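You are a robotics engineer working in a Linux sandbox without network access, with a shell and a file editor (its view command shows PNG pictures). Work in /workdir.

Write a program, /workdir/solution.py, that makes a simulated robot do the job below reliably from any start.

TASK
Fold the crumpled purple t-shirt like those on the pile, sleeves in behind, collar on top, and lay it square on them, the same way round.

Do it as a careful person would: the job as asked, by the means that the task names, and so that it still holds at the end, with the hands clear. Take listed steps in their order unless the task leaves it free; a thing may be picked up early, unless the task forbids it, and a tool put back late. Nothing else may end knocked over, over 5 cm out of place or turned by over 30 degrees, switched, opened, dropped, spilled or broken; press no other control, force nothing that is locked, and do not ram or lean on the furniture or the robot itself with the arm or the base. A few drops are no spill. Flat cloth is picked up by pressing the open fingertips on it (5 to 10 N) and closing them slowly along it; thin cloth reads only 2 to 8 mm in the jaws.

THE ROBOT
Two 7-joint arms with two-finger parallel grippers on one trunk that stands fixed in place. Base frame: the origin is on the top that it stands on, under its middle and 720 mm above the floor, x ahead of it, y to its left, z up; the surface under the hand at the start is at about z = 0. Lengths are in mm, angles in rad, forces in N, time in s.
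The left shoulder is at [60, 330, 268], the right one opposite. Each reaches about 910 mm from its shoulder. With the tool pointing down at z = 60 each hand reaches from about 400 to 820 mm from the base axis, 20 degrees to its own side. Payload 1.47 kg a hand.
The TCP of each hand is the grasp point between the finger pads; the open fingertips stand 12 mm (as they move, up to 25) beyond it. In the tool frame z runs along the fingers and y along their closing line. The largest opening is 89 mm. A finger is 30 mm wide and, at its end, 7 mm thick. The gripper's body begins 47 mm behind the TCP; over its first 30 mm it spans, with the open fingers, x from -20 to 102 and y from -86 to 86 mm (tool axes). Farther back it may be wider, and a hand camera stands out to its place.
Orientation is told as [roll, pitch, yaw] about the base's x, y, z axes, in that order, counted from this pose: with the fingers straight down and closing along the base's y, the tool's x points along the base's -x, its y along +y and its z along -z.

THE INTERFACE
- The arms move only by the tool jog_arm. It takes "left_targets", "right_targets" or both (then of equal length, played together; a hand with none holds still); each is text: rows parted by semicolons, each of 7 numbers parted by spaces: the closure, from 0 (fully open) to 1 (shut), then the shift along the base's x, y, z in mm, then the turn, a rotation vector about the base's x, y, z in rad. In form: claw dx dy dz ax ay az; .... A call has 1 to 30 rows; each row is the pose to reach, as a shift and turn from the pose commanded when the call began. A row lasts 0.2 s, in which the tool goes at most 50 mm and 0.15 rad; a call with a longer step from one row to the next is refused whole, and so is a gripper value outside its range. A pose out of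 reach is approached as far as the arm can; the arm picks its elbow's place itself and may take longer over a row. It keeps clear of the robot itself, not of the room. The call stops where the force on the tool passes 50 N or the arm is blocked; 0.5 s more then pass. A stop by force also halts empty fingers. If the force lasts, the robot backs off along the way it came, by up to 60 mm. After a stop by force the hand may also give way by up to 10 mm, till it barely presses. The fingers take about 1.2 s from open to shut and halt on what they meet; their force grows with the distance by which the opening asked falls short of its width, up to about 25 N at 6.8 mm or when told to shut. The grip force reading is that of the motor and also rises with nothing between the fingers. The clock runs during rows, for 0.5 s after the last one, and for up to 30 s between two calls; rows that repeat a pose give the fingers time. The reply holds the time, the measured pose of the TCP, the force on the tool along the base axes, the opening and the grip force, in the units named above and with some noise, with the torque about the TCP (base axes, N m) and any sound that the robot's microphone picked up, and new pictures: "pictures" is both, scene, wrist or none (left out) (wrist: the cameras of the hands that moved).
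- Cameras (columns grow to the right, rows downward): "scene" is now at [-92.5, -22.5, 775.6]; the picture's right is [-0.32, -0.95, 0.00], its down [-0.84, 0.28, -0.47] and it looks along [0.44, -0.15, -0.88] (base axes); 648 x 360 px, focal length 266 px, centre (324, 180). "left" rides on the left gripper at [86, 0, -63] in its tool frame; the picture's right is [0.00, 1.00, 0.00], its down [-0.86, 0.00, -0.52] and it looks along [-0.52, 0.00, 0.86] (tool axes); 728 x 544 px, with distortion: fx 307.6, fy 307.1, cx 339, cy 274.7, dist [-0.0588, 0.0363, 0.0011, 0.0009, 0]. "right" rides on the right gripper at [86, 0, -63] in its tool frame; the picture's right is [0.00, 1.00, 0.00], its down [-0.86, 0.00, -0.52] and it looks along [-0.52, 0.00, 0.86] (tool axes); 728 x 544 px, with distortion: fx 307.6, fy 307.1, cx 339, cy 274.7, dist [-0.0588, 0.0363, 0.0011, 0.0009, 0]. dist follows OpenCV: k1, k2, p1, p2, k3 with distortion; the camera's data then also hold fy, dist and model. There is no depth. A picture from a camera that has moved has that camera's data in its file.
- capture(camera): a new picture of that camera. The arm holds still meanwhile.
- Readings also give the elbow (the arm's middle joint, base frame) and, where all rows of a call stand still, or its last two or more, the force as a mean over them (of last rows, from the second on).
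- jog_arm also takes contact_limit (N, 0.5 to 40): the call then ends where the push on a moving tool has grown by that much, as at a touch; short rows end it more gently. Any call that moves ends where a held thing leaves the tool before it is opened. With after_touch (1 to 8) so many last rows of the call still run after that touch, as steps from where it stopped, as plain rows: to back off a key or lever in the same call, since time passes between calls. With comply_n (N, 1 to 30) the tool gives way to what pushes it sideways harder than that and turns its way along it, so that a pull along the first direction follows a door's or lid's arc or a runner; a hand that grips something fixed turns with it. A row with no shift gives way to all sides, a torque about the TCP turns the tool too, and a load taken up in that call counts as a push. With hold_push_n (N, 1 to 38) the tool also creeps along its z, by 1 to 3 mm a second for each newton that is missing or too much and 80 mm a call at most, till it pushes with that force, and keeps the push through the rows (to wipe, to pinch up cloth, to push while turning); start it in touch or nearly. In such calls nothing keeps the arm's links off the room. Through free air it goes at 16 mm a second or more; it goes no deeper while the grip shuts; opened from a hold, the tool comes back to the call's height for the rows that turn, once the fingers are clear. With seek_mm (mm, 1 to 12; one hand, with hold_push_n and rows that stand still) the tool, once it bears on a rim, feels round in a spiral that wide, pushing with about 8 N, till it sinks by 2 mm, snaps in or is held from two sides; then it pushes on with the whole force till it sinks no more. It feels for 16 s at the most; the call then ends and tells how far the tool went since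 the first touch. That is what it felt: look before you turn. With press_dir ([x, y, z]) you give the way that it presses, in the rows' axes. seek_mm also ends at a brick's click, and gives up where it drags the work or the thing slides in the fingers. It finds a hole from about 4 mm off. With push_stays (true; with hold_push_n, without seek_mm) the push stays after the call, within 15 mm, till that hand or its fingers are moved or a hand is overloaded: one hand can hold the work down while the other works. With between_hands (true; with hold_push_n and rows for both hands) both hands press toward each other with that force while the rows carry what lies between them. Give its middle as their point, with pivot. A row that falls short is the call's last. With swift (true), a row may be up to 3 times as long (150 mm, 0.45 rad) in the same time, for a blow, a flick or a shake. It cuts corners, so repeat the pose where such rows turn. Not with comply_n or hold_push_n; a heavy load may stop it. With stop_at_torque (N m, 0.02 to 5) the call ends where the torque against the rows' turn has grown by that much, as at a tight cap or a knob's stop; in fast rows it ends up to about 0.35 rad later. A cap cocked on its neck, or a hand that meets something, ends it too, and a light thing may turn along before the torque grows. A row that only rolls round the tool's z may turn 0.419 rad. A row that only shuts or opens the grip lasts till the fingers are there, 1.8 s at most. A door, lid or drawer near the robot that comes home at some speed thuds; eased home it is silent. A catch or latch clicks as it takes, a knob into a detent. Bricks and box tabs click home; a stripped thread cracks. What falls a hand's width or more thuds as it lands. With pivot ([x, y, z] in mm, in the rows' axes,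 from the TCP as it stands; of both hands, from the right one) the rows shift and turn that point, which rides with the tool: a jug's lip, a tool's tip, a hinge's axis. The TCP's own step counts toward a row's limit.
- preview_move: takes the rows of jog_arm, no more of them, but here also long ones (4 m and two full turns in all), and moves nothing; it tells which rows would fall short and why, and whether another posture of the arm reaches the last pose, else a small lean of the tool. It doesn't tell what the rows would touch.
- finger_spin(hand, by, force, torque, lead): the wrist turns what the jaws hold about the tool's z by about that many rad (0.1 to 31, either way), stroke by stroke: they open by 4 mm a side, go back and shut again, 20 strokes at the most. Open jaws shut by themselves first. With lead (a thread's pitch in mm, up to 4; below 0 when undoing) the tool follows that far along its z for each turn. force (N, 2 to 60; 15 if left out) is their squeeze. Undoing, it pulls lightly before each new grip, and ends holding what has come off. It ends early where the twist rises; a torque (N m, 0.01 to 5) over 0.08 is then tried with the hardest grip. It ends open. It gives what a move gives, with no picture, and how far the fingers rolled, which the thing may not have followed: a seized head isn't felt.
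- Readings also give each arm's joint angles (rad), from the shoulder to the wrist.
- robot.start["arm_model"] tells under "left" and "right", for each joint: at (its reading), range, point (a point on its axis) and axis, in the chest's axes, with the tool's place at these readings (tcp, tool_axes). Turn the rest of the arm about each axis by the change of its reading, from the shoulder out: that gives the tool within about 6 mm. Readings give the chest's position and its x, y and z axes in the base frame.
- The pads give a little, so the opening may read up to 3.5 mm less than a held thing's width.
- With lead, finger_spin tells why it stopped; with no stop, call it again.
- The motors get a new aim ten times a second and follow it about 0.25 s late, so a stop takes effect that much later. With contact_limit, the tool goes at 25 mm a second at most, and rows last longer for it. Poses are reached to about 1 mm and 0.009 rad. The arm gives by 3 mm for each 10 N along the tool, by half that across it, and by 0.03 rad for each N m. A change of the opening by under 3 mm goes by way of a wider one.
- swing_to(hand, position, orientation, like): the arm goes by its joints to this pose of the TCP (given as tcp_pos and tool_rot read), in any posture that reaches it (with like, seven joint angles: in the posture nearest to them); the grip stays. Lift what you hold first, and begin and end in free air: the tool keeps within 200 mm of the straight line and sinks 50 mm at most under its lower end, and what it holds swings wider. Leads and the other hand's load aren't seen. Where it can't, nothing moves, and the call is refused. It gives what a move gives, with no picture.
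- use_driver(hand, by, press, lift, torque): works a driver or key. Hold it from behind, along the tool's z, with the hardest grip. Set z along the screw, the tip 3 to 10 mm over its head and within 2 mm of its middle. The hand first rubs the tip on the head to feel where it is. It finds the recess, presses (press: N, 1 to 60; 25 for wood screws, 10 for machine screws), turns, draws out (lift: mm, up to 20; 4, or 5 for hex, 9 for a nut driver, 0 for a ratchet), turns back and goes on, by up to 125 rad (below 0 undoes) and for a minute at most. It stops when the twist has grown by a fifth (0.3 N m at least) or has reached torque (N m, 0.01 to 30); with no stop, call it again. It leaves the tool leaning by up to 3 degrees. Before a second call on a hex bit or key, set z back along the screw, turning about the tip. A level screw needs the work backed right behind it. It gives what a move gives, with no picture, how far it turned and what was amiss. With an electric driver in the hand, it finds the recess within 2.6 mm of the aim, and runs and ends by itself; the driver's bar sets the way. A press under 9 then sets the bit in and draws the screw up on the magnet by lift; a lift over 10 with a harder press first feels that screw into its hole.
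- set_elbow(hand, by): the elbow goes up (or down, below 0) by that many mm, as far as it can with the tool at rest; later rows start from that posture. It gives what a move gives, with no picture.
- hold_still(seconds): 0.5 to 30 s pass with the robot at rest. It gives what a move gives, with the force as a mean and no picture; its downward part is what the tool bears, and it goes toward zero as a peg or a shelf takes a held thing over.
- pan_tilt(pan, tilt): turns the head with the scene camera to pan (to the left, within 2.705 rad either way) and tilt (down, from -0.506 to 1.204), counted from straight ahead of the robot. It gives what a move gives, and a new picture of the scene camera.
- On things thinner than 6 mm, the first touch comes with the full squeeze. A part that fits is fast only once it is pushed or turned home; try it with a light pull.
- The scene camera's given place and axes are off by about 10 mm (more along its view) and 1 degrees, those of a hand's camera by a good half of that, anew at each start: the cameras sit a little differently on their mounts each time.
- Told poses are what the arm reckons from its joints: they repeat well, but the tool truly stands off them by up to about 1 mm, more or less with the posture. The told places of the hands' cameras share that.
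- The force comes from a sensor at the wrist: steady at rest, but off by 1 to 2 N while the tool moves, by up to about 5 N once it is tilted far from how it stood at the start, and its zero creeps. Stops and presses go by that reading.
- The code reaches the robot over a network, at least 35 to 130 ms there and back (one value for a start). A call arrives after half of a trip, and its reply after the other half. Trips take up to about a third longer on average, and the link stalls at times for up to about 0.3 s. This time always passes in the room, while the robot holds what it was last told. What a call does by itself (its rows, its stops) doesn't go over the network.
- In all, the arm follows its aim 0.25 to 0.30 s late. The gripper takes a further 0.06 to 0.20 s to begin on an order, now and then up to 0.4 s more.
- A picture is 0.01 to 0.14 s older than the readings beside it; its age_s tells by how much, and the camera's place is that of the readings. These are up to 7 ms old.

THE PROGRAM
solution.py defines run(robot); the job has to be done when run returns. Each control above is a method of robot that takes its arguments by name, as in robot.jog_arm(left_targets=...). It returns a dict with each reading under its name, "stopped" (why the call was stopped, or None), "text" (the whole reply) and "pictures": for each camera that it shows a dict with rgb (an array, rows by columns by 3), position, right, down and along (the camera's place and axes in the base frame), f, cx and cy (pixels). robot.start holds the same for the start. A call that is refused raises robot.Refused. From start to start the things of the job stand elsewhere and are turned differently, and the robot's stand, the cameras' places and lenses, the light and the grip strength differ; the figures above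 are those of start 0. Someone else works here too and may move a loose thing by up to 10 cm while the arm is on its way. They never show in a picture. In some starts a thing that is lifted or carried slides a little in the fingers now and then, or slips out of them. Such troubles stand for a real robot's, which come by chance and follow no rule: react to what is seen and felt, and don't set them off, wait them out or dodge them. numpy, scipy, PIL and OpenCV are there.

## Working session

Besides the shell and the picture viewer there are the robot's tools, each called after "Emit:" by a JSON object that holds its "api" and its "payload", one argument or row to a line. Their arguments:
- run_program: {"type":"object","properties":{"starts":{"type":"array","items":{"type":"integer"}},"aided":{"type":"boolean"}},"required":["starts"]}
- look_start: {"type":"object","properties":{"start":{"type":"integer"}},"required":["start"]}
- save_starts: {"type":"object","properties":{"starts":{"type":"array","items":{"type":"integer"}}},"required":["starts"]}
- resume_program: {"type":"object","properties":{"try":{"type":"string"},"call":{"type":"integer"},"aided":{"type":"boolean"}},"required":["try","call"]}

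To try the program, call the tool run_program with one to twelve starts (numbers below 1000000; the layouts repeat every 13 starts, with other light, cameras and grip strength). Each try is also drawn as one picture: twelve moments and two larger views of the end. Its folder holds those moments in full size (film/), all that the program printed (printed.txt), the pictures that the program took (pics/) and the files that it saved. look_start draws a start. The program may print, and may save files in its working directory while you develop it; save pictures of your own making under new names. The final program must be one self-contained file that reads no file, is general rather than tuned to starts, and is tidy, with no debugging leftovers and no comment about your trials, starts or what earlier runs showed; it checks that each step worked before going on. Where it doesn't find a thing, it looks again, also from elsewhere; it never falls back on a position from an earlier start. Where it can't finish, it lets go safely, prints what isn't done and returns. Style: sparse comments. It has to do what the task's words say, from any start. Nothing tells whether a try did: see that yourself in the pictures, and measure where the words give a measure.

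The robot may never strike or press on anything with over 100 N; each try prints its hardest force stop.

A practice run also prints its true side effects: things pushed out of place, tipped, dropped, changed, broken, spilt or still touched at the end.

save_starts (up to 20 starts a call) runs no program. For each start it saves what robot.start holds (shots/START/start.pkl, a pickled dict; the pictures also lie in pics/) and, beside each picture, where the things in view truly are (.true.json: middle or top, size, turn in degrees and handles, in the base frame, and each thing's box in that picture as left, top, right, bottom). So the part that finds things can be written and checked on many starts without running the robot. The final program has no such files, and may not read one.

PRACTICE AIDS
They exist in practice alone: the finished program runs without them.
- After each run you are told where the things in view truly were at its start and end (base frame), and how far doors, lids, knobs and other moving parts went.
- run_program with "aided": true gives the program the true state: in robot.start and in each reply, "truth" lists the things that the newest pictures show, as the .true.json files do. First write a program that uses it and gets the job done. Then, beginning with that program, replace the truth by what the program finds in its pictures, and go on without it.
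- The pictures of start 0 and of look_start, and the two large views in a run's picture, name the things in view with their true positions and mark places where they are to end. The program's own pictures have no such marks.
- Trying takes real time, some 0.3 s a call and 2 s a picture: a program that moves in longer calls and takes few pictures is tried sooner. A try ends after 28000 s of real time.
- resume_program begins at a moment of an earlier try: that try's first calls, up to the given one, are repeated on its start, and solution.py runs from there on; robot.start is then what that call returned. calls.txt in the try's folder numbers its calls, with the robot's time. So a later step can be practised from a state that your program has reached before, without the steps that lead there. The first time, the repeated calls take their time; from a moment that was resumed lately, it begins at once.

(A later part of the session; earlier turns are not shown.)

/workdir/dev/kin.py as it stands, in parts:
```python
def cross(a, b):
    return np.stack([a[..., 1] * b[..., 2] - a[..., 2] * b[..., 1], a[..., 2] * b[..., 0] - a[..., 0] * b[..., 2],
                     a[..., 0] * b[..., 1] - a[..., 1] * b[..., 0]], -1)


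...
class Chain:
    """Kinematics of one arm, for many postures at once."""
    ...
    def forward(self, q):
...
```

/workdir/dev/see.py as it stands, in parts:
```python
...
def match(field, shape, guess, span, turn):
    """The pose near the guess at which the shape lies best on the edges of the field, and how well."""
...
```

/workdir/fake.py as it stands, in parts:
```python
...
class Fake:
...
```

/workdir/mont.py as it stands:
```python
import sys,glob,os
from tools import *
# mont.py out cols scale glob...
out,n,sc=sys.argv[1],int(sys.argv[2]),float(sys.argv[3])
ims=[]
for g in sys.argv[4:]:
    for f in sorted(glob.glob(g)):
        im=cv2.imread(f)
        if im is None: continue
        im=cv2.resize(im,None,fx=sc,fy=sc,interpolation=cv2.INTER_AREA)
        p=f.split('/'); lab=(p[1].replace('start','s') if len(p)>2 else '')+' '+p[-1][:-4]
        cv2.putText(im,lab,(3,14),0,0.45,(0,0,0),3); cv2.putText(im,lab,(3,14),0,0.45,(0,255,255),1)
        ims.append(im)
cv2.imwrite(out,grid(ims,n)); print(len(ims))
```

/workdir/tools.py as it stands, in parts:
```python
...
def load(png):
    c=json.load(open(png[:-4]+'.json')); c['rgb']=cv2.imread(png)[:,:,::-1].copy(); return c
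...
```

```bash
mkdir -p /workdir/src && cd /workdir && cat > src/a_arm.py <<'E'
"""Spreads a crumpled t-shirt, folds it in half, then folds its sides under while laying it on the pile."""
import itertools

import cv2
import numpy as np
from scipy.spatial.transform import Rotation

HANDS = ('left', 'right')
LEFT, RIGHT = 0, 1
BOTH = (LEFT, RIGHT)
SIDES = np.array([1.0, -1.0])
SHOULDERS = np.array([[60.0, 330, 268], [60, -330, 268]])
TIP, WRIST, WRIST_OFFSET, UPPER_ARM, FOREARM = 25, 272, 76, 297.7, 351.2
RADII = np.array([65, 65, 60, 70, 55, 55, 60, 50, 48, 40, 40, 32, 25])
CAMERA_TILT = 0.545

# A hand's state: fingertip x, y, z, the bearing of its camera, and the lean (x, y) of its fingers.
HOME = np.array([[270, y, 400, 0, CAMERA_TILT, 0] for y in (200, -200)], float)
ASIDE = np.array([[340, y, 330, 0, 0, 0] for y in (430, -430)], float)


class Failed(Exception):
    pass


def dot(a, b):
    return np.einsum('...i,...i', a, b)


def norm(a):
    return np.sqrt(dot(a, a))


def unit(a):
    return a / np.maximum(norm(a), 1e-9)[..., None]


def perp(a):
    return a[..., ::-1] * [-1, 1]


def heading(angle):
    return np.stack([np.cos(angle), np.sin(angle)], -1)


def bearing(a):
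    return np.arctan2(a[..., 1], a[..., 0])


def wrap(angle):
    return (angle + np.pi) % (2 * np.pi) - np.pi


def join(*parts):
    """Stacks arrays side by side along their last axis, broadcasting the others."""
    parts = [np.atleast_1d(p) for p in parts]
    shape = np.broadcast_shapes(*(p.shape[:-1] for p in parts))
    return np.concatenate([np.broadcast_to(p, shape + p.shape[-1:]) for p in parts], -1, dtype=float)


def column(a):
    return np.asarray(a)[..., None]


def excess(value, easy, limit):
    """0 up to easy, 1 at the limit."""
    return np.maximum((value - easy) / (limit - easy), 0) ** 2


def turn_about(axis, a, b):
    return np.arctan2(dot(np.cross(a, b), axis), dot(a, b))


class Arm:
    """Elbow-up postures of one arm for an array of states; the fingers lean further where the reach needs it."""

    def __init__(self, hand, state):
        tip, lean = state[..., :3], state[..., 4:]
        shoulder = SHOULDERS[hand]
        out = unit((tip - shoulder)[..., :2])
        for i in range(7):
            angle = column(norm(lean))
            z = join(lean * np.sinc(angle / np.pi), -np.cos(angle))
            wrist = tip - shoulder - WRIST * z
            u = join(-z[..., 2:] * out, column(dot(z[..., :2], out)))
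            radius = dot(wrist[..., :2], out)
            if i < 6:
                more = np.maximum(norm(wrist - WRIST_OFFSET * u) - 585, 0) - np.maximum(220 - radius, 0)
                lean = lean + out * column(np.clip(more / 260, -0.3, 0.3))
        for _ in range(3):
            joint = wrist - WRIST_OFFSET * u
            reach, radial = norm(joint), unit(joint[..., :2])
            pitch = np.arctan2(norm(joint[..., :2]), joint[..., 2])
            upper, fore = (np.arccos(np.clip((a * a + reach ** 2 - b * b) / (2 * a * reach), -1, 1))
                           for a, b in ((UPPER_ARM, FOREARM), (FOREARM, UPPER_ARM)))
            upper, fore = pitch - upper, pitch + fore + 0.2225
            f = join(radial * column(np.sin(fore)), column(np.cos(fore)))
            u = unit(f - z * column(dot(f, z)))
        x = join(heading(state[..., 3]), 0)
        x = x - column(dot(x, z) / (1 - z[..., 2])) * (z - [0, 0, 1])
        y = np.cross(z, x)
        twist = turn_about(f, join(perp(radial), 0), np.cross(f, z))
        bend, roll = np.arccos(np.clip(dot(f, z), -1, 1)), turn_about(z, u, x)
        sign = -SIDES[hand]
        self.joints = np.stack([sign * bearing(radial), upper - 0.1773, 0 * bend, fore - upper + 0.1773,
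                                sign * twist, bend, sign * roll], -1)
        self.tcp, self.axes, self.extra_lean = tip - TIP * z, np.stack([x, y, z], -1), lean - state[..., 4:]
        elbow = UPPER_ARM * join(radial * column(np.sin(upper)), column(np.cos(upper)))
        self.balls = shoulder + np.stack(
            [0 * z - [0, 0, 150], 0 * z, elbow / 2, elbow, joint - 235 * f, joint - 120 * f, joint, wrist + 30 * z,
             wrist + 110 * z, wrist + 165 * z + 35 * y, wrist + 165 * z - 35 * y, wrist + 175 * z + 75 * x,
             wrist + 240 * z], -2)
        pole = (norm(self.balls[..., 3:, :2]) - RADII[3:]).min(-1) - 55
        self.strain = (excess(reach, 590, 635) + excess(radius, 215, 175) + excess(np.abs(roll), 2.4, 2.9)
                       + excess(bend, 0.55, 0.2) + excess(np.abs(twist), 1.2, 2.2) + excess(pole, 45, 5)
                       + excess(norm(self.extra_lean), 0, 2.0))


def clash(left, right):
    gaps = [(norm(right.balls - left.balls[..., i:i + 1, :]) - RADII).min(-1) - r for i, r in enumerate(RADII)]
    return excess(np.min(gaps, 0), 55, 8)


def axis_of(left, right):
    """Bearing from the right hand to the left, on the branch where the arms don't cross."""
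    return wrap(bearing(left - right) - np.pi / 2) + np.pi / 2


def two(left, right, z, cameras, lean=(0, 0)):
    """States of both hands; cameras are counted from the line between them, and close hands lean apart."""
    axis, span = axis_of(left, right), norm(left - right)
    inward = sum(np.cos(c) * side < -0.5 for c, side in zip(cameras, SIDES))
    apart = column(np.clip((240 + 40 * inward - span) / 450, 0, 0.3)) * heading(axis)
    return np.stack([join(p, column(z), column(axis + c), lean - side * apart)
                     for p, c, side in zip((left, right), cameras, SIDES)], -2)


def one(hand, at, z, camera, lean=(0, 0)):
    """States with one hand at work and the other aside."""
    state = join(at, column(z), column(camera), lean)
    return np.stack([state if h == hand else np.broadcast_to(ASIDE[h], state.shape) for h in BOTH], -2)


def blend(a, b, t, hands):
    """States on the way from a to b; two hands turn together about their middle."""
    state = a + (b - a) * np.reshape(t, (-1,) + (1,) * max(a.ndim, b.ndim))
    if len(hands) == 2:
        ends = [(k[..., LEFT, :2], k[..., RIGHT, :2]) for k in np.broadcast_arrays(a, b)]
        axis, span = (np.multiply.outer(t, q - p) + p
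                      for p, q in ([axis_of(*e) for e in ends], [norm(e[0] - e[1]) for e in ends]))
        half = column(span / 2) * heading(axis)
        state[..., :2] = state[..., :2].mean(-2, keepdims=True) + half[..., None, :] * SIDES[:, None]
    return state


def effort(hands, keys, pinch=True):
    """How hard it is to pass through these states; above about 1 a limit is near."""
    keys = np.broadcast_arrays(*keys)
    path = np.concatenate([keys[0][None]] + [blend(a, b, np.linspace(0, 1, 2 + 2 * (np.abs(a - b).max() > 330))[1:], hands)
                                             for a, b in zip(keys, keys[1:])])
    arms = [Arm(h, path[..., h, :] if h in hands else path[..., h, :].reshape(-1, 6)[0]) for h in BOTH]
    cost = clash(*arms)
    for h in hands:
        arm, state = arms[h], path[..., h, :]
        cost += arm.strain + (state[..., 2] < 75) * excess(norm(arm.extra_lean), 0.1, 0.75)
        cost[1:] += 9 * (np.abs(np.diff(arm.joints[..., 6], axis=0)) > np.pi)
        if pinch:
            cost[0] += excess(np.abs(arm.axes[0, ..., 2, 1]), 0.03, 0.3)
    return cost.max(0) + 0.3 * cost.mean(0)


def swing_path(hand, a, b, n):
    """States from a to b, round the arm's own base."""
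    def polar(s):
        d = s[:2] - SHOULDERS[hand, :2]
        return np.array([norm(d), bearing(d), s[2], wrap(s[3] - bearing(d)), s[4], s[5]])
    p = np.linspace(polar(a), polar(b), n + 1)
    return join(SHOULDERS[hand, :2] + p[:, :1] * heading(p[:, 1]), p[:, 2:3], p[:, 3:4] + p[:, 1:2], p[:, 4:])


class Body:
    """Moves the arms and keeps their newest readings."""
    DOWN = np.diag([-1.0, 1, -1])

    def __init__(self, robot):
        self.robot, self.now = robot, robot.start
        self.claws = [float(np.clip(1 - self.read(h, 'finger_gap') / 89, 0, 1)) for h in BOTH]

    def read(self, hand, name):
        return np.asarray(self.now[f'{HANDS[hand]}_{name}'], float)

    def call(self, name, **arguments):
        try:
            reply = getattr(self.robot, name)(**arguments)
        except self.robot.Refused as refusal:
            raise Failed(f'{name} was refused: {refusal}')
        if 'left_tcp_pos' in reply:
            self.now = reply
        return reply

    def axes(self, hand):
        return Rotation.from_euler('xyz', self.read(hand, 'tool_rot')).as_matrix() @ self.DOWN

    def state(self):
        rows = []
        for h in BOTH:
            x, _, z = self.axes(h).T
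            level = x + x[2] / (1 - z[2]) * (z - [0, 0, 1])
            rows.append([*(self.read(h, 'tcp_pos') + TIP * z), bearing(level),
                         *(unit(z[:2]) * np.arccos(np.clip(-z[2], -1, 1)))])
        return np.array(rows)

    def swing(self, hand, state):
        arm = Arm(hand, state)
        orientation = Rotation.from_matrix(arm.axes @ self.DOWN).as_euler('xyz')
        reply = self.call('swing_to', hand=HANDS[hand], position=arm.tcp.tolist(), orientation=orientation.tolist(),
                          like=np.clip(arm.joints, -3, 3).tolist())
        if reply['stopped']:
            raise Failed(f'a swing was stopped: {reply["stopped"]}')

    def settle(self, hands):
        """Brings the elbows back up where they have drifted."""
        for h, state in enumerate(self.state()):
            if h in hands and abs(self.read(h, 'joint angles')[2]) > 0.3:
                try:
                    self.swing(h, state)
                except Failed:
                    pass

    def travel(self, goal, detour=True):
        """Takes the empty hands to the goal through free air, one after the other."""
        now = self.state()
        left, right = (Arm(h, swing_path(h, now[h], goal[h], 10)[1:]) for h in BOTH)
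        risks = [max(clash(left, Arm(RIGHT, r[RIGHT])).max(), clash(Arm(LEFT, l[LEFT]), right).max())
                 for l, r in ((goal, now), (now, goal))]
        if min(risks) > 0.6 and detour:
            self.travel(ASIDE, False)
            return self.travel(goal, False)
        for h in BOTH if risks[0] <= risks[1] else BOTH[::-1]:
            way = norm(goal[h, :3] - now[h, :3]) + 270 * norm(goal[h, 4:] - now[h, 4:])
            if way > 8 or abs(wrap(goal[h, 3] - now[h, 3])) > 0.05:
                for state in swing_path(h, now[h], goal[h], int(way / 330) + 1)[1:]:
                    self.swing(h, state)

    def jog(self, hands, rows, **options):
        """Plays rows of (closure, tcp, axes) for each hand."""
        base = {h: (self.read(h, 'tcp_pos'), self.axes(h)) for h in hands}
        for first in range(0, len(rows[hands[0]]), 30):
            targets = {}
            for h in hands:
                part, (p0, r0) = rows[h][first:first + 30], base[h]
                targets[f'{HANDS[h]}_targets'] = ';'.join(
                    ' '.join(f'{v:.4f}' for v in (c, *(p - p0), *Rotation.from_matrix(r @ r0.T).as_rotvec()))
                    for c, p, r in part)
                self.claws[h], base[h] = part[-1][0], part[-1][1:]
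            reply = self.call('jog_arm', **targets, **options)
            if reply['stopped']:
                raise Failed(f'a move was stopped: {reply["stopped"]}')
            if 'hold_push_n' not in options and any(norm(self.read(h, 'tcp_pos') - base[h][0]) > 20 for h in hands):
                raise Failed('a move fell short')
        return reply

    def glide(self, hands, keys, claw=None, step=32, rest=0, **options):
        """Moves the hands together through the given states."""
        last, rows = self.state(), {h: [] for h in hands}
        last[:, 3] = keys[0][:, 3] + wrap(last[:, 3] - keys[0][:, 3])
        for key in keys:
            t = np.linspace(0, 1, 41)
            arms = [Arm(h, blend(last, key, t, hands)[:, h]) for h in hands]
            pace = np.max([np.maximum(norm(np.diff(a.tcp, axis=0)) / step,
                                      norm(np.diff(a.axes, axis=0).reshape(-1, 9)) / 0.16) for a in arms], 0)
            done = np.r_[0, np.cumsum(pace + 1e-6)]
            t = np.interp(np.linspace(0, done[-1], int(done[-1]) + 2)[1:], done, t)
            for h in hands:
                arm = Arm(h, blend(last, key, t, hands)[:, h])
                rows[h] += [(self.claws[h] if claw is None else claw, p, r) for p, r in zip(arm.tcp, arm.axes)]
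            last = key
        return self.jog(hands, {h: rows[h] + rows[h][-1:] * rest for h in hands}, **options)

    def grip(self, hands, closures, **options):
        return self.jog(hands, {h: [(c, self.read(h, 'tcp_pos'), self.axes(h)) for c in closures] for h in hands},
                        **options)
E
cat > src/z_dbg.py <<'E'


import os as _os, re as _re, time as _time, traceback as _tb
_LOG = open('log.txt', 'w')
np.set_printoptions(precision=2, suppress=True, linewidth=200)
def print(*a, **k):
    _LOG.write(' '.join(str(x) for x in a) + '\n'); _LOG.flush()
class _Spy:
    def __init__(s, r): s.r, s.start, s.Refused, s.n, s.truth = r, r.start, r.Refused, 0, r.start.get('truth')
    def __getattr__(s, name):
        def f(**k):
            t = _time.time()
            try: l = getattr(s.r, name)(**k)
            except s.Refused as e:
                print('   !! refused', name, e, {a: np.round(b, 2).tolist() for a, b in k.items() if isinstance(b, list)}); raise
            s.n += 1
            if 'left_tcp_pos' in l:
                print(f"#{s.n} {name} real {_time.time()-t:.0f} t={l['time']}", *[f"{h[0].upper()} {l[h+'_tcp_pos']} g{l[h+'_finger_gap']} F{l[h+'_wrist_force']} q3={l[h+'_joint angles'][2]:.2f} q7={l[h+'_joint angles'][6]:.2f}" for h in HANDS], l.get('stopped') or '')
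            extra = [x for x in l['text'].split('\n') if x and not _re.match(r'(time|(left|right)_(tcp|tool|wrist|ft|finger|grip|joint|elbow|mean)|chest|head pan|stopped in|(left|right) joints allow)', x)]
            if extra: print('   >>', ' | '.join(extra)[:400])
            if l.get('truth'):
                s.truth = l['truth']
                if l.get('pictures'):
                    for t in l['truth']:
                        if t['name'] == 'purple t-shirt': print('   truth', {a: t[a] for a in ('own_corners', 'neck', 'lies_open', 'top_z', 'corners')})
                        elif t['name'].startswith('folded'): print('   truth pile', t['centre'], t['yaw'])
            return l
        return f
_run = run
def run(robot):
    global SPY
    SPY = _Spy(robot)
    try: _run(SPY)
    except Exception: print(_tb.format_exc())
    print('cpu', _time.process_time())
E
cat > /tmp/t.py <<'E'
import pickle,time
exec(open('/workdir/src/a_arm.py').read())
Rot=Rotation
exec(open('/workdir/dev/kin.py').read())
np.set_printoptions(precision=2,suppress=True,linewidth=150)
s=pickle.load(open('/workdir/shots/0/start.pkl','rb'))
g=np.random.default_rng(0)
for h in BOTH:
    c=Chain(s['arm_model'][HANDS[h]],np.array(s['chest position']))
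    st=g.uniform([100,-500,0,-3,-.4,-.4],[750,500,600,3,.4,.4],(20000,6))
    t=time.time(); a=Arm(h,st); t=time.time()-t
    p,r,P,_=c.forward(a.joints); ok=a.strain<1
    print(t,ok.mean(),np.percentile(norm(p-a.tcp)[ok],[50,99,100]),np.abs(r-a.axes)[ok].max(),np.percentile(norm(P[:,3]-a.balls[:,3])[ok],[50,100]),a.joints[ok].min(0),a.joints[ok].max(0))
    print(Arm(h,HOME[h]).joints,Arm(h,HOME[h]).strain,Arm(h,HOME[h]).extra_lean,Arm(h,ASIDE[h]).joints,Arm(h,ASIDE[h]).strain)
E
python /tmp/t.py; ls runs/013_start12 runs/013_start12/pics; head -c 600 runs/013_start12/calls.txt
```

```text
0.034004926681518555 0.7518 [  0.85  21.25 103.26] 0.00027517192173059923 [0.14 0.19] [-1.73 -0.94  0.    1.02 -1.81  0.2  -2.9 ] [1.77 1.07 0.   3.12 1.88 2.91 2.9 ]
[ 0.94 -0.76  0.    2.14 -0.31  1.77  0.88] 0.03313703005011637 [-0.31  0.19] [-0.34 -0.61  0.    2.22 -0.    1.53 -0.34] 0.0
0.025054454803466797 0.75145 [ 0.85 21.32 74.87] 0.00015138454333021856 [0.11 0.15] [-1.74 -0.94  0.    1.03 -1.79  0.21 -2.9 ] [1.83 1.07 0.   3.12 1.83 2.92 2.9 ]
[ 0.94 -0.76  0.    2.14 -0.31  1.77  0.88] 0.03313703005011637 [-0.31 -0.19] [-0.34 -0.61  0.    2.22  0.    1.53 -0.34] 0.0
runs/013_start12:
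a_right.json
a_right.png
calls.txt
film
film.png
log.txt
pics
printed.txt
solution.py
t0_left.json
t0_left.png
u_hang_scene.json
u_hang_scene.png
v_left.json
v_left.png

runs/013_start12/pics:
000_left.json
000_left.png
000_right.json
000_right.png
000_scene.json
000_scene.png
007_right.json
007_right.png
022_left.json
022_left.png
035_scene.json
035_scene.png
045_left.json
045_left.png
1 6.6 s jog_arm
2 8.2 s jog_arm
3 9.5 s swing_to
4 15.3 s jog_arm
5 17.3 s jog_arm
6 19.9 s jog_arm
7 21.7 s swing_to
8 23.3 s jog_arm
9 30.5 s jog_arm
10 32.0 s jog_arm
11 33.4 s swing_to
12 40.0 s jog_arm
13 40.8 s jog_arm
14 45.6 s jog_arm
15 49.4 s jog_arm
16 51.4 s jog_arm
17 53.5 s jog_arm
18 54.9 s jog_arm
19 61.9 s jog_arm
20 65.7 s jog_arm
21 66.9 s jog_arm
22 68.1 s jog_arm
23 69.3 s jog_arm
24 70.5 s jog_arm
25 71.7 s jog_arm
26 73.2 s pan_tilt
27 74.6 s jog_arm
28 76.0 s jog_arm
29 79.8 s jog_arm
30 82.3 s jog_arm
31 84.1 s swing_to
32 88.3 s jog_arm
33 90.9 s jog_arm
34 92.3 s jog
```

```bash
cd /workdir && python - <<'E'
s=open('src/a_arm.py').read()
s=s.replace("HOME = np.array([[270, y, 400, 0, CAMERA_TILT, 0] for y in (200, -200)], float)\n","").replace("CAMERA_TILT = 0.545\n","")
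open('src/a_arm.py','w').write(s)
E
cat > src/p1.py <<'E'

def viewpoint(points, z, height, avoid=None):
    """The hand and the states from which its camera sees these points best."""
    middle = (points.min(0) + points.max(0)) / 2
    camera, slant = (g.ravel() for g in np.meshgrid(np.arange(36) * np.pi / 18, (0, 0.2, 0.4, 0.6)))
    ahead, lean = heading(camera), 0.26 + slant
    back = height * np.tan(slant) + 86 * np.cos(lean) - 88 * np.sin(lean)
    level = z + height - 86 * np.sin(lean) - 88 * np.cos(lean)
    cost = excess(np.abs((points - middle) @ ahead.T).max(0) / height, 0.3, 0.55) + slant
    if avoid is not None:
        cost = cost + 2 * (np.cos(camera - avoid) > 0.3)
    choices = []
    for h in BOTH:
        state = one(h, middle - column(back) * ahead, level, camera, column(lean) * ahead)
        total = cost + effort((h,), [state], False) + excess(norm(Arm(h, state[:, h]).extra_lean), 0, 0.15)
        total += norm(middle - SHOULDERS[h, :2]) / 2000
        choices.append((total.min(), h, state[total.argmin()]))
    print('view', [round(c[0],2) for c in choices])
    return min(choices, key=lambda c: c[0])[1:]

def run(robot):
    b = Body(robot)
    b.travel(ASIDE); b.grip(BOTH, [1], pictures='wrist')
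    for pan in (0.7, 0, -0.7): b.call('pan_tilt', pan=pan, tilt=1.0)
    def look(p, z, height, avoid=None):
        h, s = viewpoint(np.array(p, float).reshape(-1, 2), z, height, avoid); b.travel(s); r = b.call('capture', camera=HANDS[h]); print('LOOK', p, h, s[h], r.keys()); return s[h, 3]
    for p in ((400, 330), (400, -330)): look(p, 0, 540)
    P = [t for t in SPY.truth if t['name'].startswith('folded')]
    import pickle
    c = {0:(349,256),6:(349,256),1:(449,256),4:(549,256),2:(278,427),7:(278,569),11:(278,569),9:(349,498),3:(427,75),10:(427,5),8:(569,-66),5:(505,-249),12:(555,-299)}[int(_os.getcwd().split('start')[-1])%13]
    a = look(c, 40, 330); look(c, 40, 330, a)
    c = [t for t in robot.start['truth'] if t['name']=='purple t-shirt'][0]['centre'][:2]
    look(c, 0, 400); b.travel(ASIDE)
E
cat src/a_arm.py src/p1.py src/z_dbg.py > solution.py
cat > dry9.py <<'E'
from fake import *
import json
for n in range(13):
    os.makedirs(f'/tmp/d/start{n}',exist_ok=True); os.chdir(f'/tmp/d/start{n}')
    g=runpy.run_path('/workdir/solution.py')
    j=[t for f in ('scene','left','right') for t in json.load(open(f'/workdir/shots/{n}/pics/000_{f}.true.json'))]
    g['run'](Fake(n,lambda m:[dict(t,yaw=0) for t in j])); g['_LOG'].close()
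    print(n,[l.strip()[:60] for l in open('log.txt') if 'view' in l or 'Error' in l or 'Failed' in l], sum('swing' in l for l in open('log.txt')))
E
python dry9.py
```

```text
Traceback (most recent call last):
  File "/workdir/dry9.py", line 7, in <module>
    g['run'](Fake(n,lambda m:[dict(t,yaw=0) for t in j])); g['_LOG'].close()
             ~~~~^^^^^^^^^^^^^^^^^^^^^^^^^^^^^^^^^^^^^^^
  File "/workdir/fake.py", line 11, in __init__
    s.q={h:np.array(s.start[h+'_joint angles'])[None] for h in s.ch}; s.start['truth']=truths(0); s.n=0
                                                                                       ~~~~~~^^^
  File "/workdir/dry9.py", line 7, in <lambda>
    g['run'](Fake(n,lambda m:[dict(t,yaw=0) for t in j])); g['_LOG'].close()
                              ~~~~^^^^^^^^^
ValueError: dictionary update sequence element #0 has length 1; 2 is required
```

```bash
cd /workdir && head -c 300 shots/0/pics/000_scene.true.json; sed -i "s/true.json'))\]/true.json'))['things']]/" dry9.py; python dry9.py; grep -l "purple t-shirt" shots/*/pics/000_scene.true.json | wc -l
```

```text
{"time_s": 0.0, "things": [{"name": "purple t-shirt", "centre": [333.0, -56.0, 24.0], "corners": [[221.0, -68.0, 13.0], [379.0, -168.0, 2.0], [460.0, 7.0, 13.0], [291.0, 60.0, 4.0]], "top_z": 70.0, "own_corners": [[333.0, 13.0, 1.0], [332.0, -13.0, 2.0], [282.0, -81.0, 1.0], [453.0, 0.0, 1.0]], "lie0 ['view [np.float64(0.17), np.float64(0.57)]', 'view [np.float64(0.57), np.float64(0.17)]', 'view [np.float64(0.15), np.float64(0.33)]', 'view [np.float64(0.15), np.float64(0.33)]', 'view [np.float64(0.24), np.float64(0.19)]'] 14
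1 ['view [np.float64(0.17), np.float64(0.57)]', 'view [np.float64(0.57), np.float64(0.17)]', 'view [np.float64(0.2), np.float64(0.35)]', 'view [np.float64(0.2), np.float64(0.35)]', 'view [np.float64(0.27), np.float64(0.21)]'] 14
2 ['view [np.float64(0.17), np.float64(0.57)]', 'view [np.float64(0.57), np.float64(0.17)]', 'view [np.float64(0.12), np.float64(0.72)]', 'view [np.float64(0.12), np.float64(2.72)]', 'view [np.float64(0.22), np.float64(0.31)]'] 13
3 ['view [np.float64(0.17), np.float64(0.57)]', 'view [np.float64(0.57), np.float64(0.17)]', 'view [np.float64(0.22), np.float64(0.27)]', 'view [np.float64(0.22), np.float64(0.27)]', 'view [np.float64(0.24), np.float64(0.11)]'] 16
4 ['view [np.float64(0.17), np.float64(0.57)]', 'view [np.float64(0.57), np.float64(0.17)]', 'view [np.float64(0.25), np.float64(0.58)]', 'view [np.float64(0.25), np.float64(0.58)]', 'view [np.float64(0.27), np.float64(0.25)]'] 14
5 ['view [np.float64(0.17), np.float64(0.57)]', 'view [np.float64(0.57), np.float64(0.17)]', 'view [np.float64(0.37), np.float64(0.23)]', 'view [np.float64(0.43), np.float64(0.23)]', 'view [np.float64(0.25), np.float64(0.12)]'] 12
6 ['view [np.float64(0.17), np.float64(0.57)]', 'view [np.float64(0.57), np.float64(0.17)]', 'view [np.float64(0.15), np.float64(0.33)]', 'view [np.float64(0.15), np.float64(0.33)]', 'view [np.float64(0.23), np.float64(0.19)]'] 13
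7 ['view [np.float64(0.17), np.float64(0.57)]', 'view [np.float64(0.57), np.float64(0.17)]', 'view [np.float64(0.16), np.float64(1.26)]', 'view [np.float64(0.16), np.float64(3.26)]', 'view [np.float64(0.21), np.float64(0.59)]'] 12
8 ['view [np.float64(0.17), np.float64(0.57)]', 'view [np.float64(0.57), np.float64(0.17)]', 'view [np.float64(0.32), np.float64(0.29)]', 'view [np.float64(0.32), np.float64(0.29)]', 'view [np.float64(0.33), np.float64(0.13)]'] 12
9 ['view [np.float64(0.17), np.float64(0.57)]', 'view [np.float64(0.57), np.float64(0.17)]', 'view [np.float64(0.17), np.float64(1.04)]', 'view [np.float64(0.17), np.float64(1.04)]', 'view [np.float64(0.23), np.float64(0.34)]'] 12
10 ['view [np.float64(0.17), np.float64(0.57)]', 'view [np.float64(0.57), np.float64(0.17)]', 'view [np.float64(0.25), np.float64(0.25)]', 'view [np.float64(0.25), np.float64(0.25)]', 'view [np.float64(0.25), np.float64(0.1)]'] 16
11 ['view [np.float64(0.17), np.float64(0.57)]', 'view [np.float64(0.57), np.float64(0.17)]', 'view [np.float64(0.16), np.float64(1.26)]', 'view [np.float64(0.16), np.float64(3.26)]', 'view [np.float64(0.18), np.float64(0.47)]'] 12
12 ['view [np.float64(0.17), np.float64(0.57)]', 'view [np.float64(0.57), np.float64(0.17)]', 'view [np.float64(0.6), np.float64(0.25)]', 'view [np.float64(0.6), np.float64(0.25)]', 'view [np.float64(0.32), np.float64(0.1)]'] 10
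20
```

Emit:
{"api": "run_program", "payload": {
  "starts": [0,1,2,3,4,5,7,8,9,10,11,12],
  "aided": true
}}

```text
start 0: the program ran to its end; ended at 39 s after 23 calls; force stops 0; side effects: none; picture: runs/014_start0/film.png
truly, at the start (base frame, mm): purple t-shirt middle [333.0, -56.0, 24.0], its own corners (two of the hem, then the upper outer ends) [[333.0, 13.0, 1.0], [332.0, -13.0, 2.0], [282.0, -81.0, 1.0], [453.0, 0.0, 1.0]], the middle of its top edge [374.0, -110.0, 2.0], 20% lying open; folded purple t-shirt middle [349.0, 256.0, 31.0], turned -179.0 degrees; folded purple t-shirt middle [352.0, 258.0, 10.0], turned 179.0 degrees
truly, at the end (base frame, mm): purple t-shirt middle [333.0, -56.0, 24.0], its own corners (two of the hem, then the upper outer ends) [[333.0, 13.0, 1.0], [332.0, -13.0, 2.0], [282.0, -81.0, 1.0], [453.0, 0.0, 1.0]], the middle of its top edge [374.0, -110.0, 2.0], 20% lying open; folded purple t-shirt middle [349.0, 256.0, 31.0], turned -179.0 degrees; folded purple t-shirt middle [352.0, 258.0, 10.0], turned 179.0 degrees

start 1: the program ran to its end; ended at 34 s after 23 calls; force stops 0; side effects: none; picture: runs/014_start1/film.png
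truly, at the start (base frame, mm): purple t-shirt middle [394.0, -85.0, 24.0], its own corners (two of the hem, then the upper outer ends) [[364.0, -22.0, 1.0], [374.0, -46.0, 2.0], [359.0, -129.0, 1.0], [477.0, 18.0, 1.0]], the middle of its top edge [454.0, -115.0, 2.0], 20% lying open; folded purple t-shirt middle [449.0, 256.0, 31.0], turned -179.0 degrees; folded purple t-shirt middle [452.0, 259.0, 10.0], turned 179.0 degrees
truly, at the end (base frame, mm): purple t-shirt middle [394.0, -85.0, 24.0], its own corners (two of the hem, then the upper outer ends) [[364.0, -22.0, 1.0], [374.0, -46.0, 2.0], [359.0, -129.0, 1.0], [477.0, 18.0, 1.0]], the middle of its top edge [454.0, -115.0, 2.0], 20% lying open; folded purple t-shirt middle [449.0, 256.0, 31.0], turned -179.0 degrees; folded purple t-shirt middle [452.0, 259.0, 10.0], turned 179.0 degrees

start 2: the program ran to its end; ended at 38 s after 22 calls; force stops 0; side effects: none; picture: runs/014_start2/film.png
truly, at the start (base frame, mm): purple t-shirt middle [458.0, 153.0, 24.0], its own corners (two of the hem, then the upper outer ends) [[424.0, 213.0, 1.0], [436.0, 191.0, 2.0], [426.0, 107.0, 1.0], [534.0, 262.0, 1.0]], the middle of its top edge [520.0, 127.0, 2.0], 21% lying open; folded purple t-shirt middle [278.0, 427.0, 31.0], turned -134.0 degrees; folded purple t-shirt middle [279.0, 432.0, 10.0], turned -136.0 degrees
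truly, at the end (base frame, mm): purple t-shirt middle [458.0, 153.0, 24.0], its own corners (two of the hem, then the upper outer ends) [[424.0, 213.0, 1.0], [436.0, 191.0, 2.0], [426.0, 107.0, 1.0], [534.0, 262.0, 1.0]], the middle of its top edge [520.0, 127.0, 2.0], 21% lying open; folded purple t-shirt middle [278.0, 427.0, 31.0], turned -134.0 degrees; folded purple t-shirt middle [279.0, 432.0, 10.0], turned -136.0 degrees

start 3: the program ran to its end; ended at 37 s after 25 calls; force stops 0; side effects: none; picture: runs/014_start3/film.png
truly, at the start (base frame, mm): purple t-shirt middle [162.0, -144.0, 24.0], its own corners (two of the hem, then the upper outer ends) [[209.0, -94.0, 1.0], [191.0, -112.0, 2.0], [108.0, -128.0, 1.0], [287.0, -185.0, 1.0]], the middle of its top edge [155.0, -211.0, 2.0], 21% lying open; folded purple t-shirt middle [427.0, 75.0, 31.0], turned 136.0 degrees; folded purple t-shirt middle [432.0, 75.0, 10.0], turned 134.0 degrees
truly, at the end (base frame, mm): purple t-shirt middle [162.0, -144.0, 24.0], its own corners (two of the hem, then the upper outer ends) [[209.0, -94.0, 1.0], [191.0, -112.0, 2.0], [108.0, -128.0, 1.0], [287.0, -185.0, 1.0]], the middle of its top edge [155.0, -211.0, 2.0], 21% lying open

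start 4: the program ran to its end; ended at 35 s after 23 calls; force stops 0; side effects: none; picture: runs/014_start4/film.png
truly, at the start (base frame, mm): purple t-shirt middle [455.0, -39.0, 24.0], its own corners (two of the hem, then the upper outer ends) [[462.0, 30.0, 1.0], [459.0, 4.0, 2.0], [402.0, -58.0, 1.0], [580.0, 5.0, 1.0]], the middle of its top edge [490.0, -96.0, 2.0], 20% lying open; folded purple t-shirt middle [549.0, 256.0, 31.0], turned -179.0 degrees; folded purple t-shirt middle [552.0, 259.0, 10.0], turned 179.0 degrees
truly, at the end (base frame, mm): purple t-shirt middle [455.0, -39.0, 24.0], its own corners (two of the hem, then the upper outer ends) [[462.0, 30.0, 1.0], [459.0, 4.0, 2.0], [402.0, -58.0, 1.0], [580.0, 5.0, 1.0]], the middle of its top edge [490.0, -96.0, 2.0], 20% lying open; folded purple t-shirt middle [549.0, 256.0, 31.0], turned -179.0 degrees; folded purple t-shirt middle [552.0, 259.0, 10.0], turned 179.0 degrees

start 5: the program ran to its end; ended at 32 s after 21 calls; force stops 0; side effects: none; picture: runs/014_start5/film.png
truly, at the start (base frame, mm): purple t-shirt middle [198.0, -144.0, 24.0], its own corners (two of the hem, then the upper outer ends) [[266.0, -131.0, 1.0], [240.0, -135.0, 2.0], [164.0, -99.0, 1.0], [276.0, -250.0, 1.0]], the middle of its top edge [153.0, -194.0, 2.0], 21% lying open; folded purple t-shirt middle [505.0, -249.0, 31.0], turned 91.0 degrees; folded purple t-shirt middle [508.0, -253.0, 10.0], turned 89.0 degrees
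truly, at the end (base frame, mm): purple t-shirt middle [198.0, -144.0, 24.0], its own corners (two of the hem, then the upper outer ends) [[266.0, -131.0, 1.0], [240.0, -135.0, 2.0], [164.0, -99.0, 1.0], [276.0, -250.0, 1.0]], the middle of its top edge [153.0, -194.0, 2.0], 21% lying open; folded purple t-shirt middle [505.0, -249.0, 31.0], turned 91.0 degrees; folded purple t-shirt middle [508.0, -253.0, 10.0], turned 89.0 degrees

start 7: the program ran to its end; ended at 31 s after 21 calls; force stops 0; side effects: none; picture: runs/014_start7/film.png
truly, at the start (base frame, mm): purple t-shirt middle [484.0, 322.0, 24.0], its own corners (two of the hem, then the upper outer ends) [[421.0, 351.0, 1.0], [444.0, 339.0, 2.0], [485.0, 265.0, 1.0], [483.0, 454.0, 1.0]], the middle of its top edge [550.0, 337.0, 2.0], 21% lying open; folded purple t-shirt middle [278.0, 569.0, 31.0], turned -134.0 degrees
truly, at the end (base frame, mm): purple t-shirt middle [484.0, 322.0, 24.0], its own corners (two of the hem, then the upper outer ends) [[421.0, 351.0, 1.0], [444.0, 339.0, 2.0], [485.0, 265.0, 1.0], [483.0, 454.0, 1.0]], the middle of its top edge [550.0, 337.0, 2.0], 21% lying open; folded purple t-shirt middle [278.0, 569.0, 31.0], turned -134.0 degrees; folded purple t-shirt middle [279.0, 573.0, 10.0], turned -136.0 degrees

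start 8: the program ran to its end; ended at 35 s after 21 calls; force stops 0; side effects: none; picture: runs/014_start8/film.png
truly, at the start (base frame, mm): purple t-shirt middle [308.0, -290.0, 24.0], its own corners (two of the hem, then the upper outer ends) [[345.0, -232.0, 1.0], [330.0, -253.0, 2.0], [252.0, -284.0, 1.0], [439.0, -306.0, 1.0]], the middle of its top edge [314.0, -357.0, 2.0], 20% lying open; folded purple t-shirt middle [569.0, -66.0, 31.0], turned 136.0 degrees; folded purple t-shirt middle [573.0, -67.0, 10.0], turned 134.0 degrees
truly, at the end (base frame, mm): purple t-shirt middle [308.0, -290.0, 24.0], its own corners (two of the hem, then the upper outer ends) [[345.0, -232.0, 1.0], [330.0, -253.0, 2.0], [252.0, -284.0, 1.0], [439.0, -306.0, 1.0]], the middle of its top edge [314.0, -357.0, 2.0], 20% lying open

start 9: the program ran to its end; ended at 31 s after 21 calls; force stops 0; side effects: none; picture: runs/014_start9/film.png
truly, at the start (base frame, mm): purple t-shirt middle [494.0, 196.0, 24.0], its own corners (two of the hem, then the upper outer ends) [[428.0, 216.0, 1.0], [452.0, 207.0, 2.0], [504.0, 140.0, 1.0], [474.0, 327.0, 1.0]], the middle of its top edge [557.0, 220.0, 2.0], 21% lying open; folded purple t-shirt middle [349.0, 498.0, 31.0], turned -134.0 degrees; folded purple t-shirt middle [349.0, 503.0, 10.0], turned -136.0 degrees
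truly, at the end (base frame, mm): purple t-shirt middle [494.0, 196.0, 24.0], its own corners (two of the hem, then the upper outer ends) [[428.0, 216.0, 1.0], [452.0, 207.0, 2.0], [504.0, 140.0, 1.0], [474.0, 327.0, 1.0]], the middle of its top edge [557.0, 220.0, 2.0], 21% lying open; folded purple t-shirt middle [349.0, 498.0, 31.0], turned -134.0 degrees; folded purple t-shirt middle [349.0, 503.0, 10.0], turned -136.0 degrees

start 10: the program ran to its end; ended at 39 s after 25 calls; force stops 0; side effects: none; picture: runs/014_start10/film.png
truly, at the start (base frame, mm): purple t-shirt middle [144.0, -153.0, 24.0], its own corners (two of the hem, then the upper outer ends) [[201.0, -115.0, 1.0], [180.0, -128.0, 2.0], [95.0, -126.0, 1.0], [258.0, -221.0, 1.0]], the middle of its top edge [123.0, -218.0, 2.0], 21% lying open; folded purple t-shirt middle [427.0, 5.0, 31.0], turned 136.0 degrees; folded purple t-shirt middle [432.0, 4.0, 10.0], turned 134.0 degrees
truly, at the end (base frame, mm): purple t-shirt middle [144.0, -153.0, 24.0], its own corners (two of the hem, then the upper outer ends) [[201.0, -115.0, 1.0], [180.0, -128.0, 2.0], [95.0, -126.0, 1.0], [258.0, -221.0, 1.0]], the middle of its top edge [123.0, -218.0, 2.0], 21% lying open

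start 11: the program ran to its end; ended at 31 s after 21 calls; force stops 0; side effects: none; picture: runs/014_start11/film.png
truly, at the start (base frame, mm): purple t-shirt middle [425.0, 311.0, 24.0], its own corners (two of the hem, then the upper outer ends) [[370.0, 353.0, 1.0], [390.0, 337.0, 2.0], [414.0, 256.0, 1.0], [452.0, 441.0, 1.0]], the middle of its top edge [492.0, 312.0, 2.0], 21% lying open; folded purple t-shirt middle [278.0, 569.0, 31.0], turned -134.0 degrees; folded purple t-shirt middle [279.0, 573.0, 10.0], turned -136.0 degrees
truly, at the end (base frame, mm): purple t-shirt middle [425.0, 311.0, 24.0], its own corners (two of the hem, then the upper outer ends) [[370.0, 353.0, 1.0], [390.0, 337.0, 2.0], [414.0, 256.0, 1.0], [452.0, 441.0, 1.0]], the middle of its top edge [492.0, 312.0, 2.0], 21% lying open; folded purple t-shirt middle [278.0, 569.0, 31.0], turned -134.0 degrees; folded purple t-shirt middle [279.0, 573.0, 10.0], turned -136.0 degrees

start 12: the program ran to its end; ended at 29 s after 19 calls; force stops 0; side effects: none; picture: runs/014_start12/film.png
truly, at the start (base frame, mm): purple t-shirt middle [249.0, -276.0, 24.0], its own corners (two of the hem, then the upper outer ends) [[307.0, -238.0, 1.0], [285.0, -251.0, 2.0], [200.0, -247.0, 1.0], [362.0, -344.0, 1.0]], the middle of its top edge [227.0, -339.0, 2.0], 21% lying open; folded purple t-shirt middle [555.0, -299.0, 31.0], turned 91.0 degrees; folded purple t-shirt middle [558.0, -303.0, 10.0], turned 89.0 degrees
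truly, at the end (base frame, mm): purple t-shirt middle [249.0, -276.0, 24.0], its own corners (two of the hem, then the upper outer ends) [[307.0, -238.0, 1.0], [285.0, -251.0, 2.0], [200.0, -247.0, 1.0], [362.0, -344.0, 1.0]], the middle of its top edge [227.0, -339.0, 2.0], 21% lying open; folded purple t-shirt middle [555.0, -299.0, 31.0], turned 91.0 degrees; folded purple t-shirt middle [558.0, -303.0, 10.0], turned 89.0 degrees
```

```bash
cd /workdir; grep -h '!!\|Fail\|Error\|>>' runs/014_*/log.txt | sort | uniq -c | head; ls runs/014_start0/pics/*.png; cat runs/014_start0/pics/02*_left.json | head -40 | tr -d ' \n'; grep LOOK runs/014_start0/log.txt | head -1; python - <<'E'
import glob,subprocess
fs=[]
for s in (0,3,7,9,10,12):
    fs+=[f for f in sorted(glob.glob(f'runs/014_start{s}/pics/*.png')) if 'scene' not in f][4:]
subprocess.run(['python','mont.py','v/a.png','5','0.42']+fs)
E
```

```text
     60    >> taken
runs/014_start0/pics/000_left.png
runs/014_start0/pics/000_right.png
runs/014_start0/pics/000_scene.png
runs/014_start0/pics/005_left.png
runs/014_start0/pics/005_right.png
runs/014_start0/pics/006_scene.png
runs/014_start0/pics/007_scene.png
runs/014_start0/pics/008_scene.png
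runs/014_start0/pics/010_left.png
runs/014_start0/pics/014_right.png
runs/014_start0/pics/017_left.png
runs/014_start0/pics/020_left.png
runs/014_start0/pics/025_right.png
{"position":[348.6,256.7,369.9],"right":[-0.7658,0.6431,-0.0032],"down":[0.617,0.736,0.2787],"along":[0.1815,0.2115,-0.9603],"f":307.6,"cx":339.0,"cy":274.7,"fy":307.1,"dist":[-0.0588,0.0363,0.0011,0.0009,0],"model":"radial","age_s":0.096}LOOK (400, 330) 0 [343.16 309.31 432.85   0.35   0.24   0.09] dict_keys(['stopped', 'text', 'taken', 'truth', 'pictures'])
30
```

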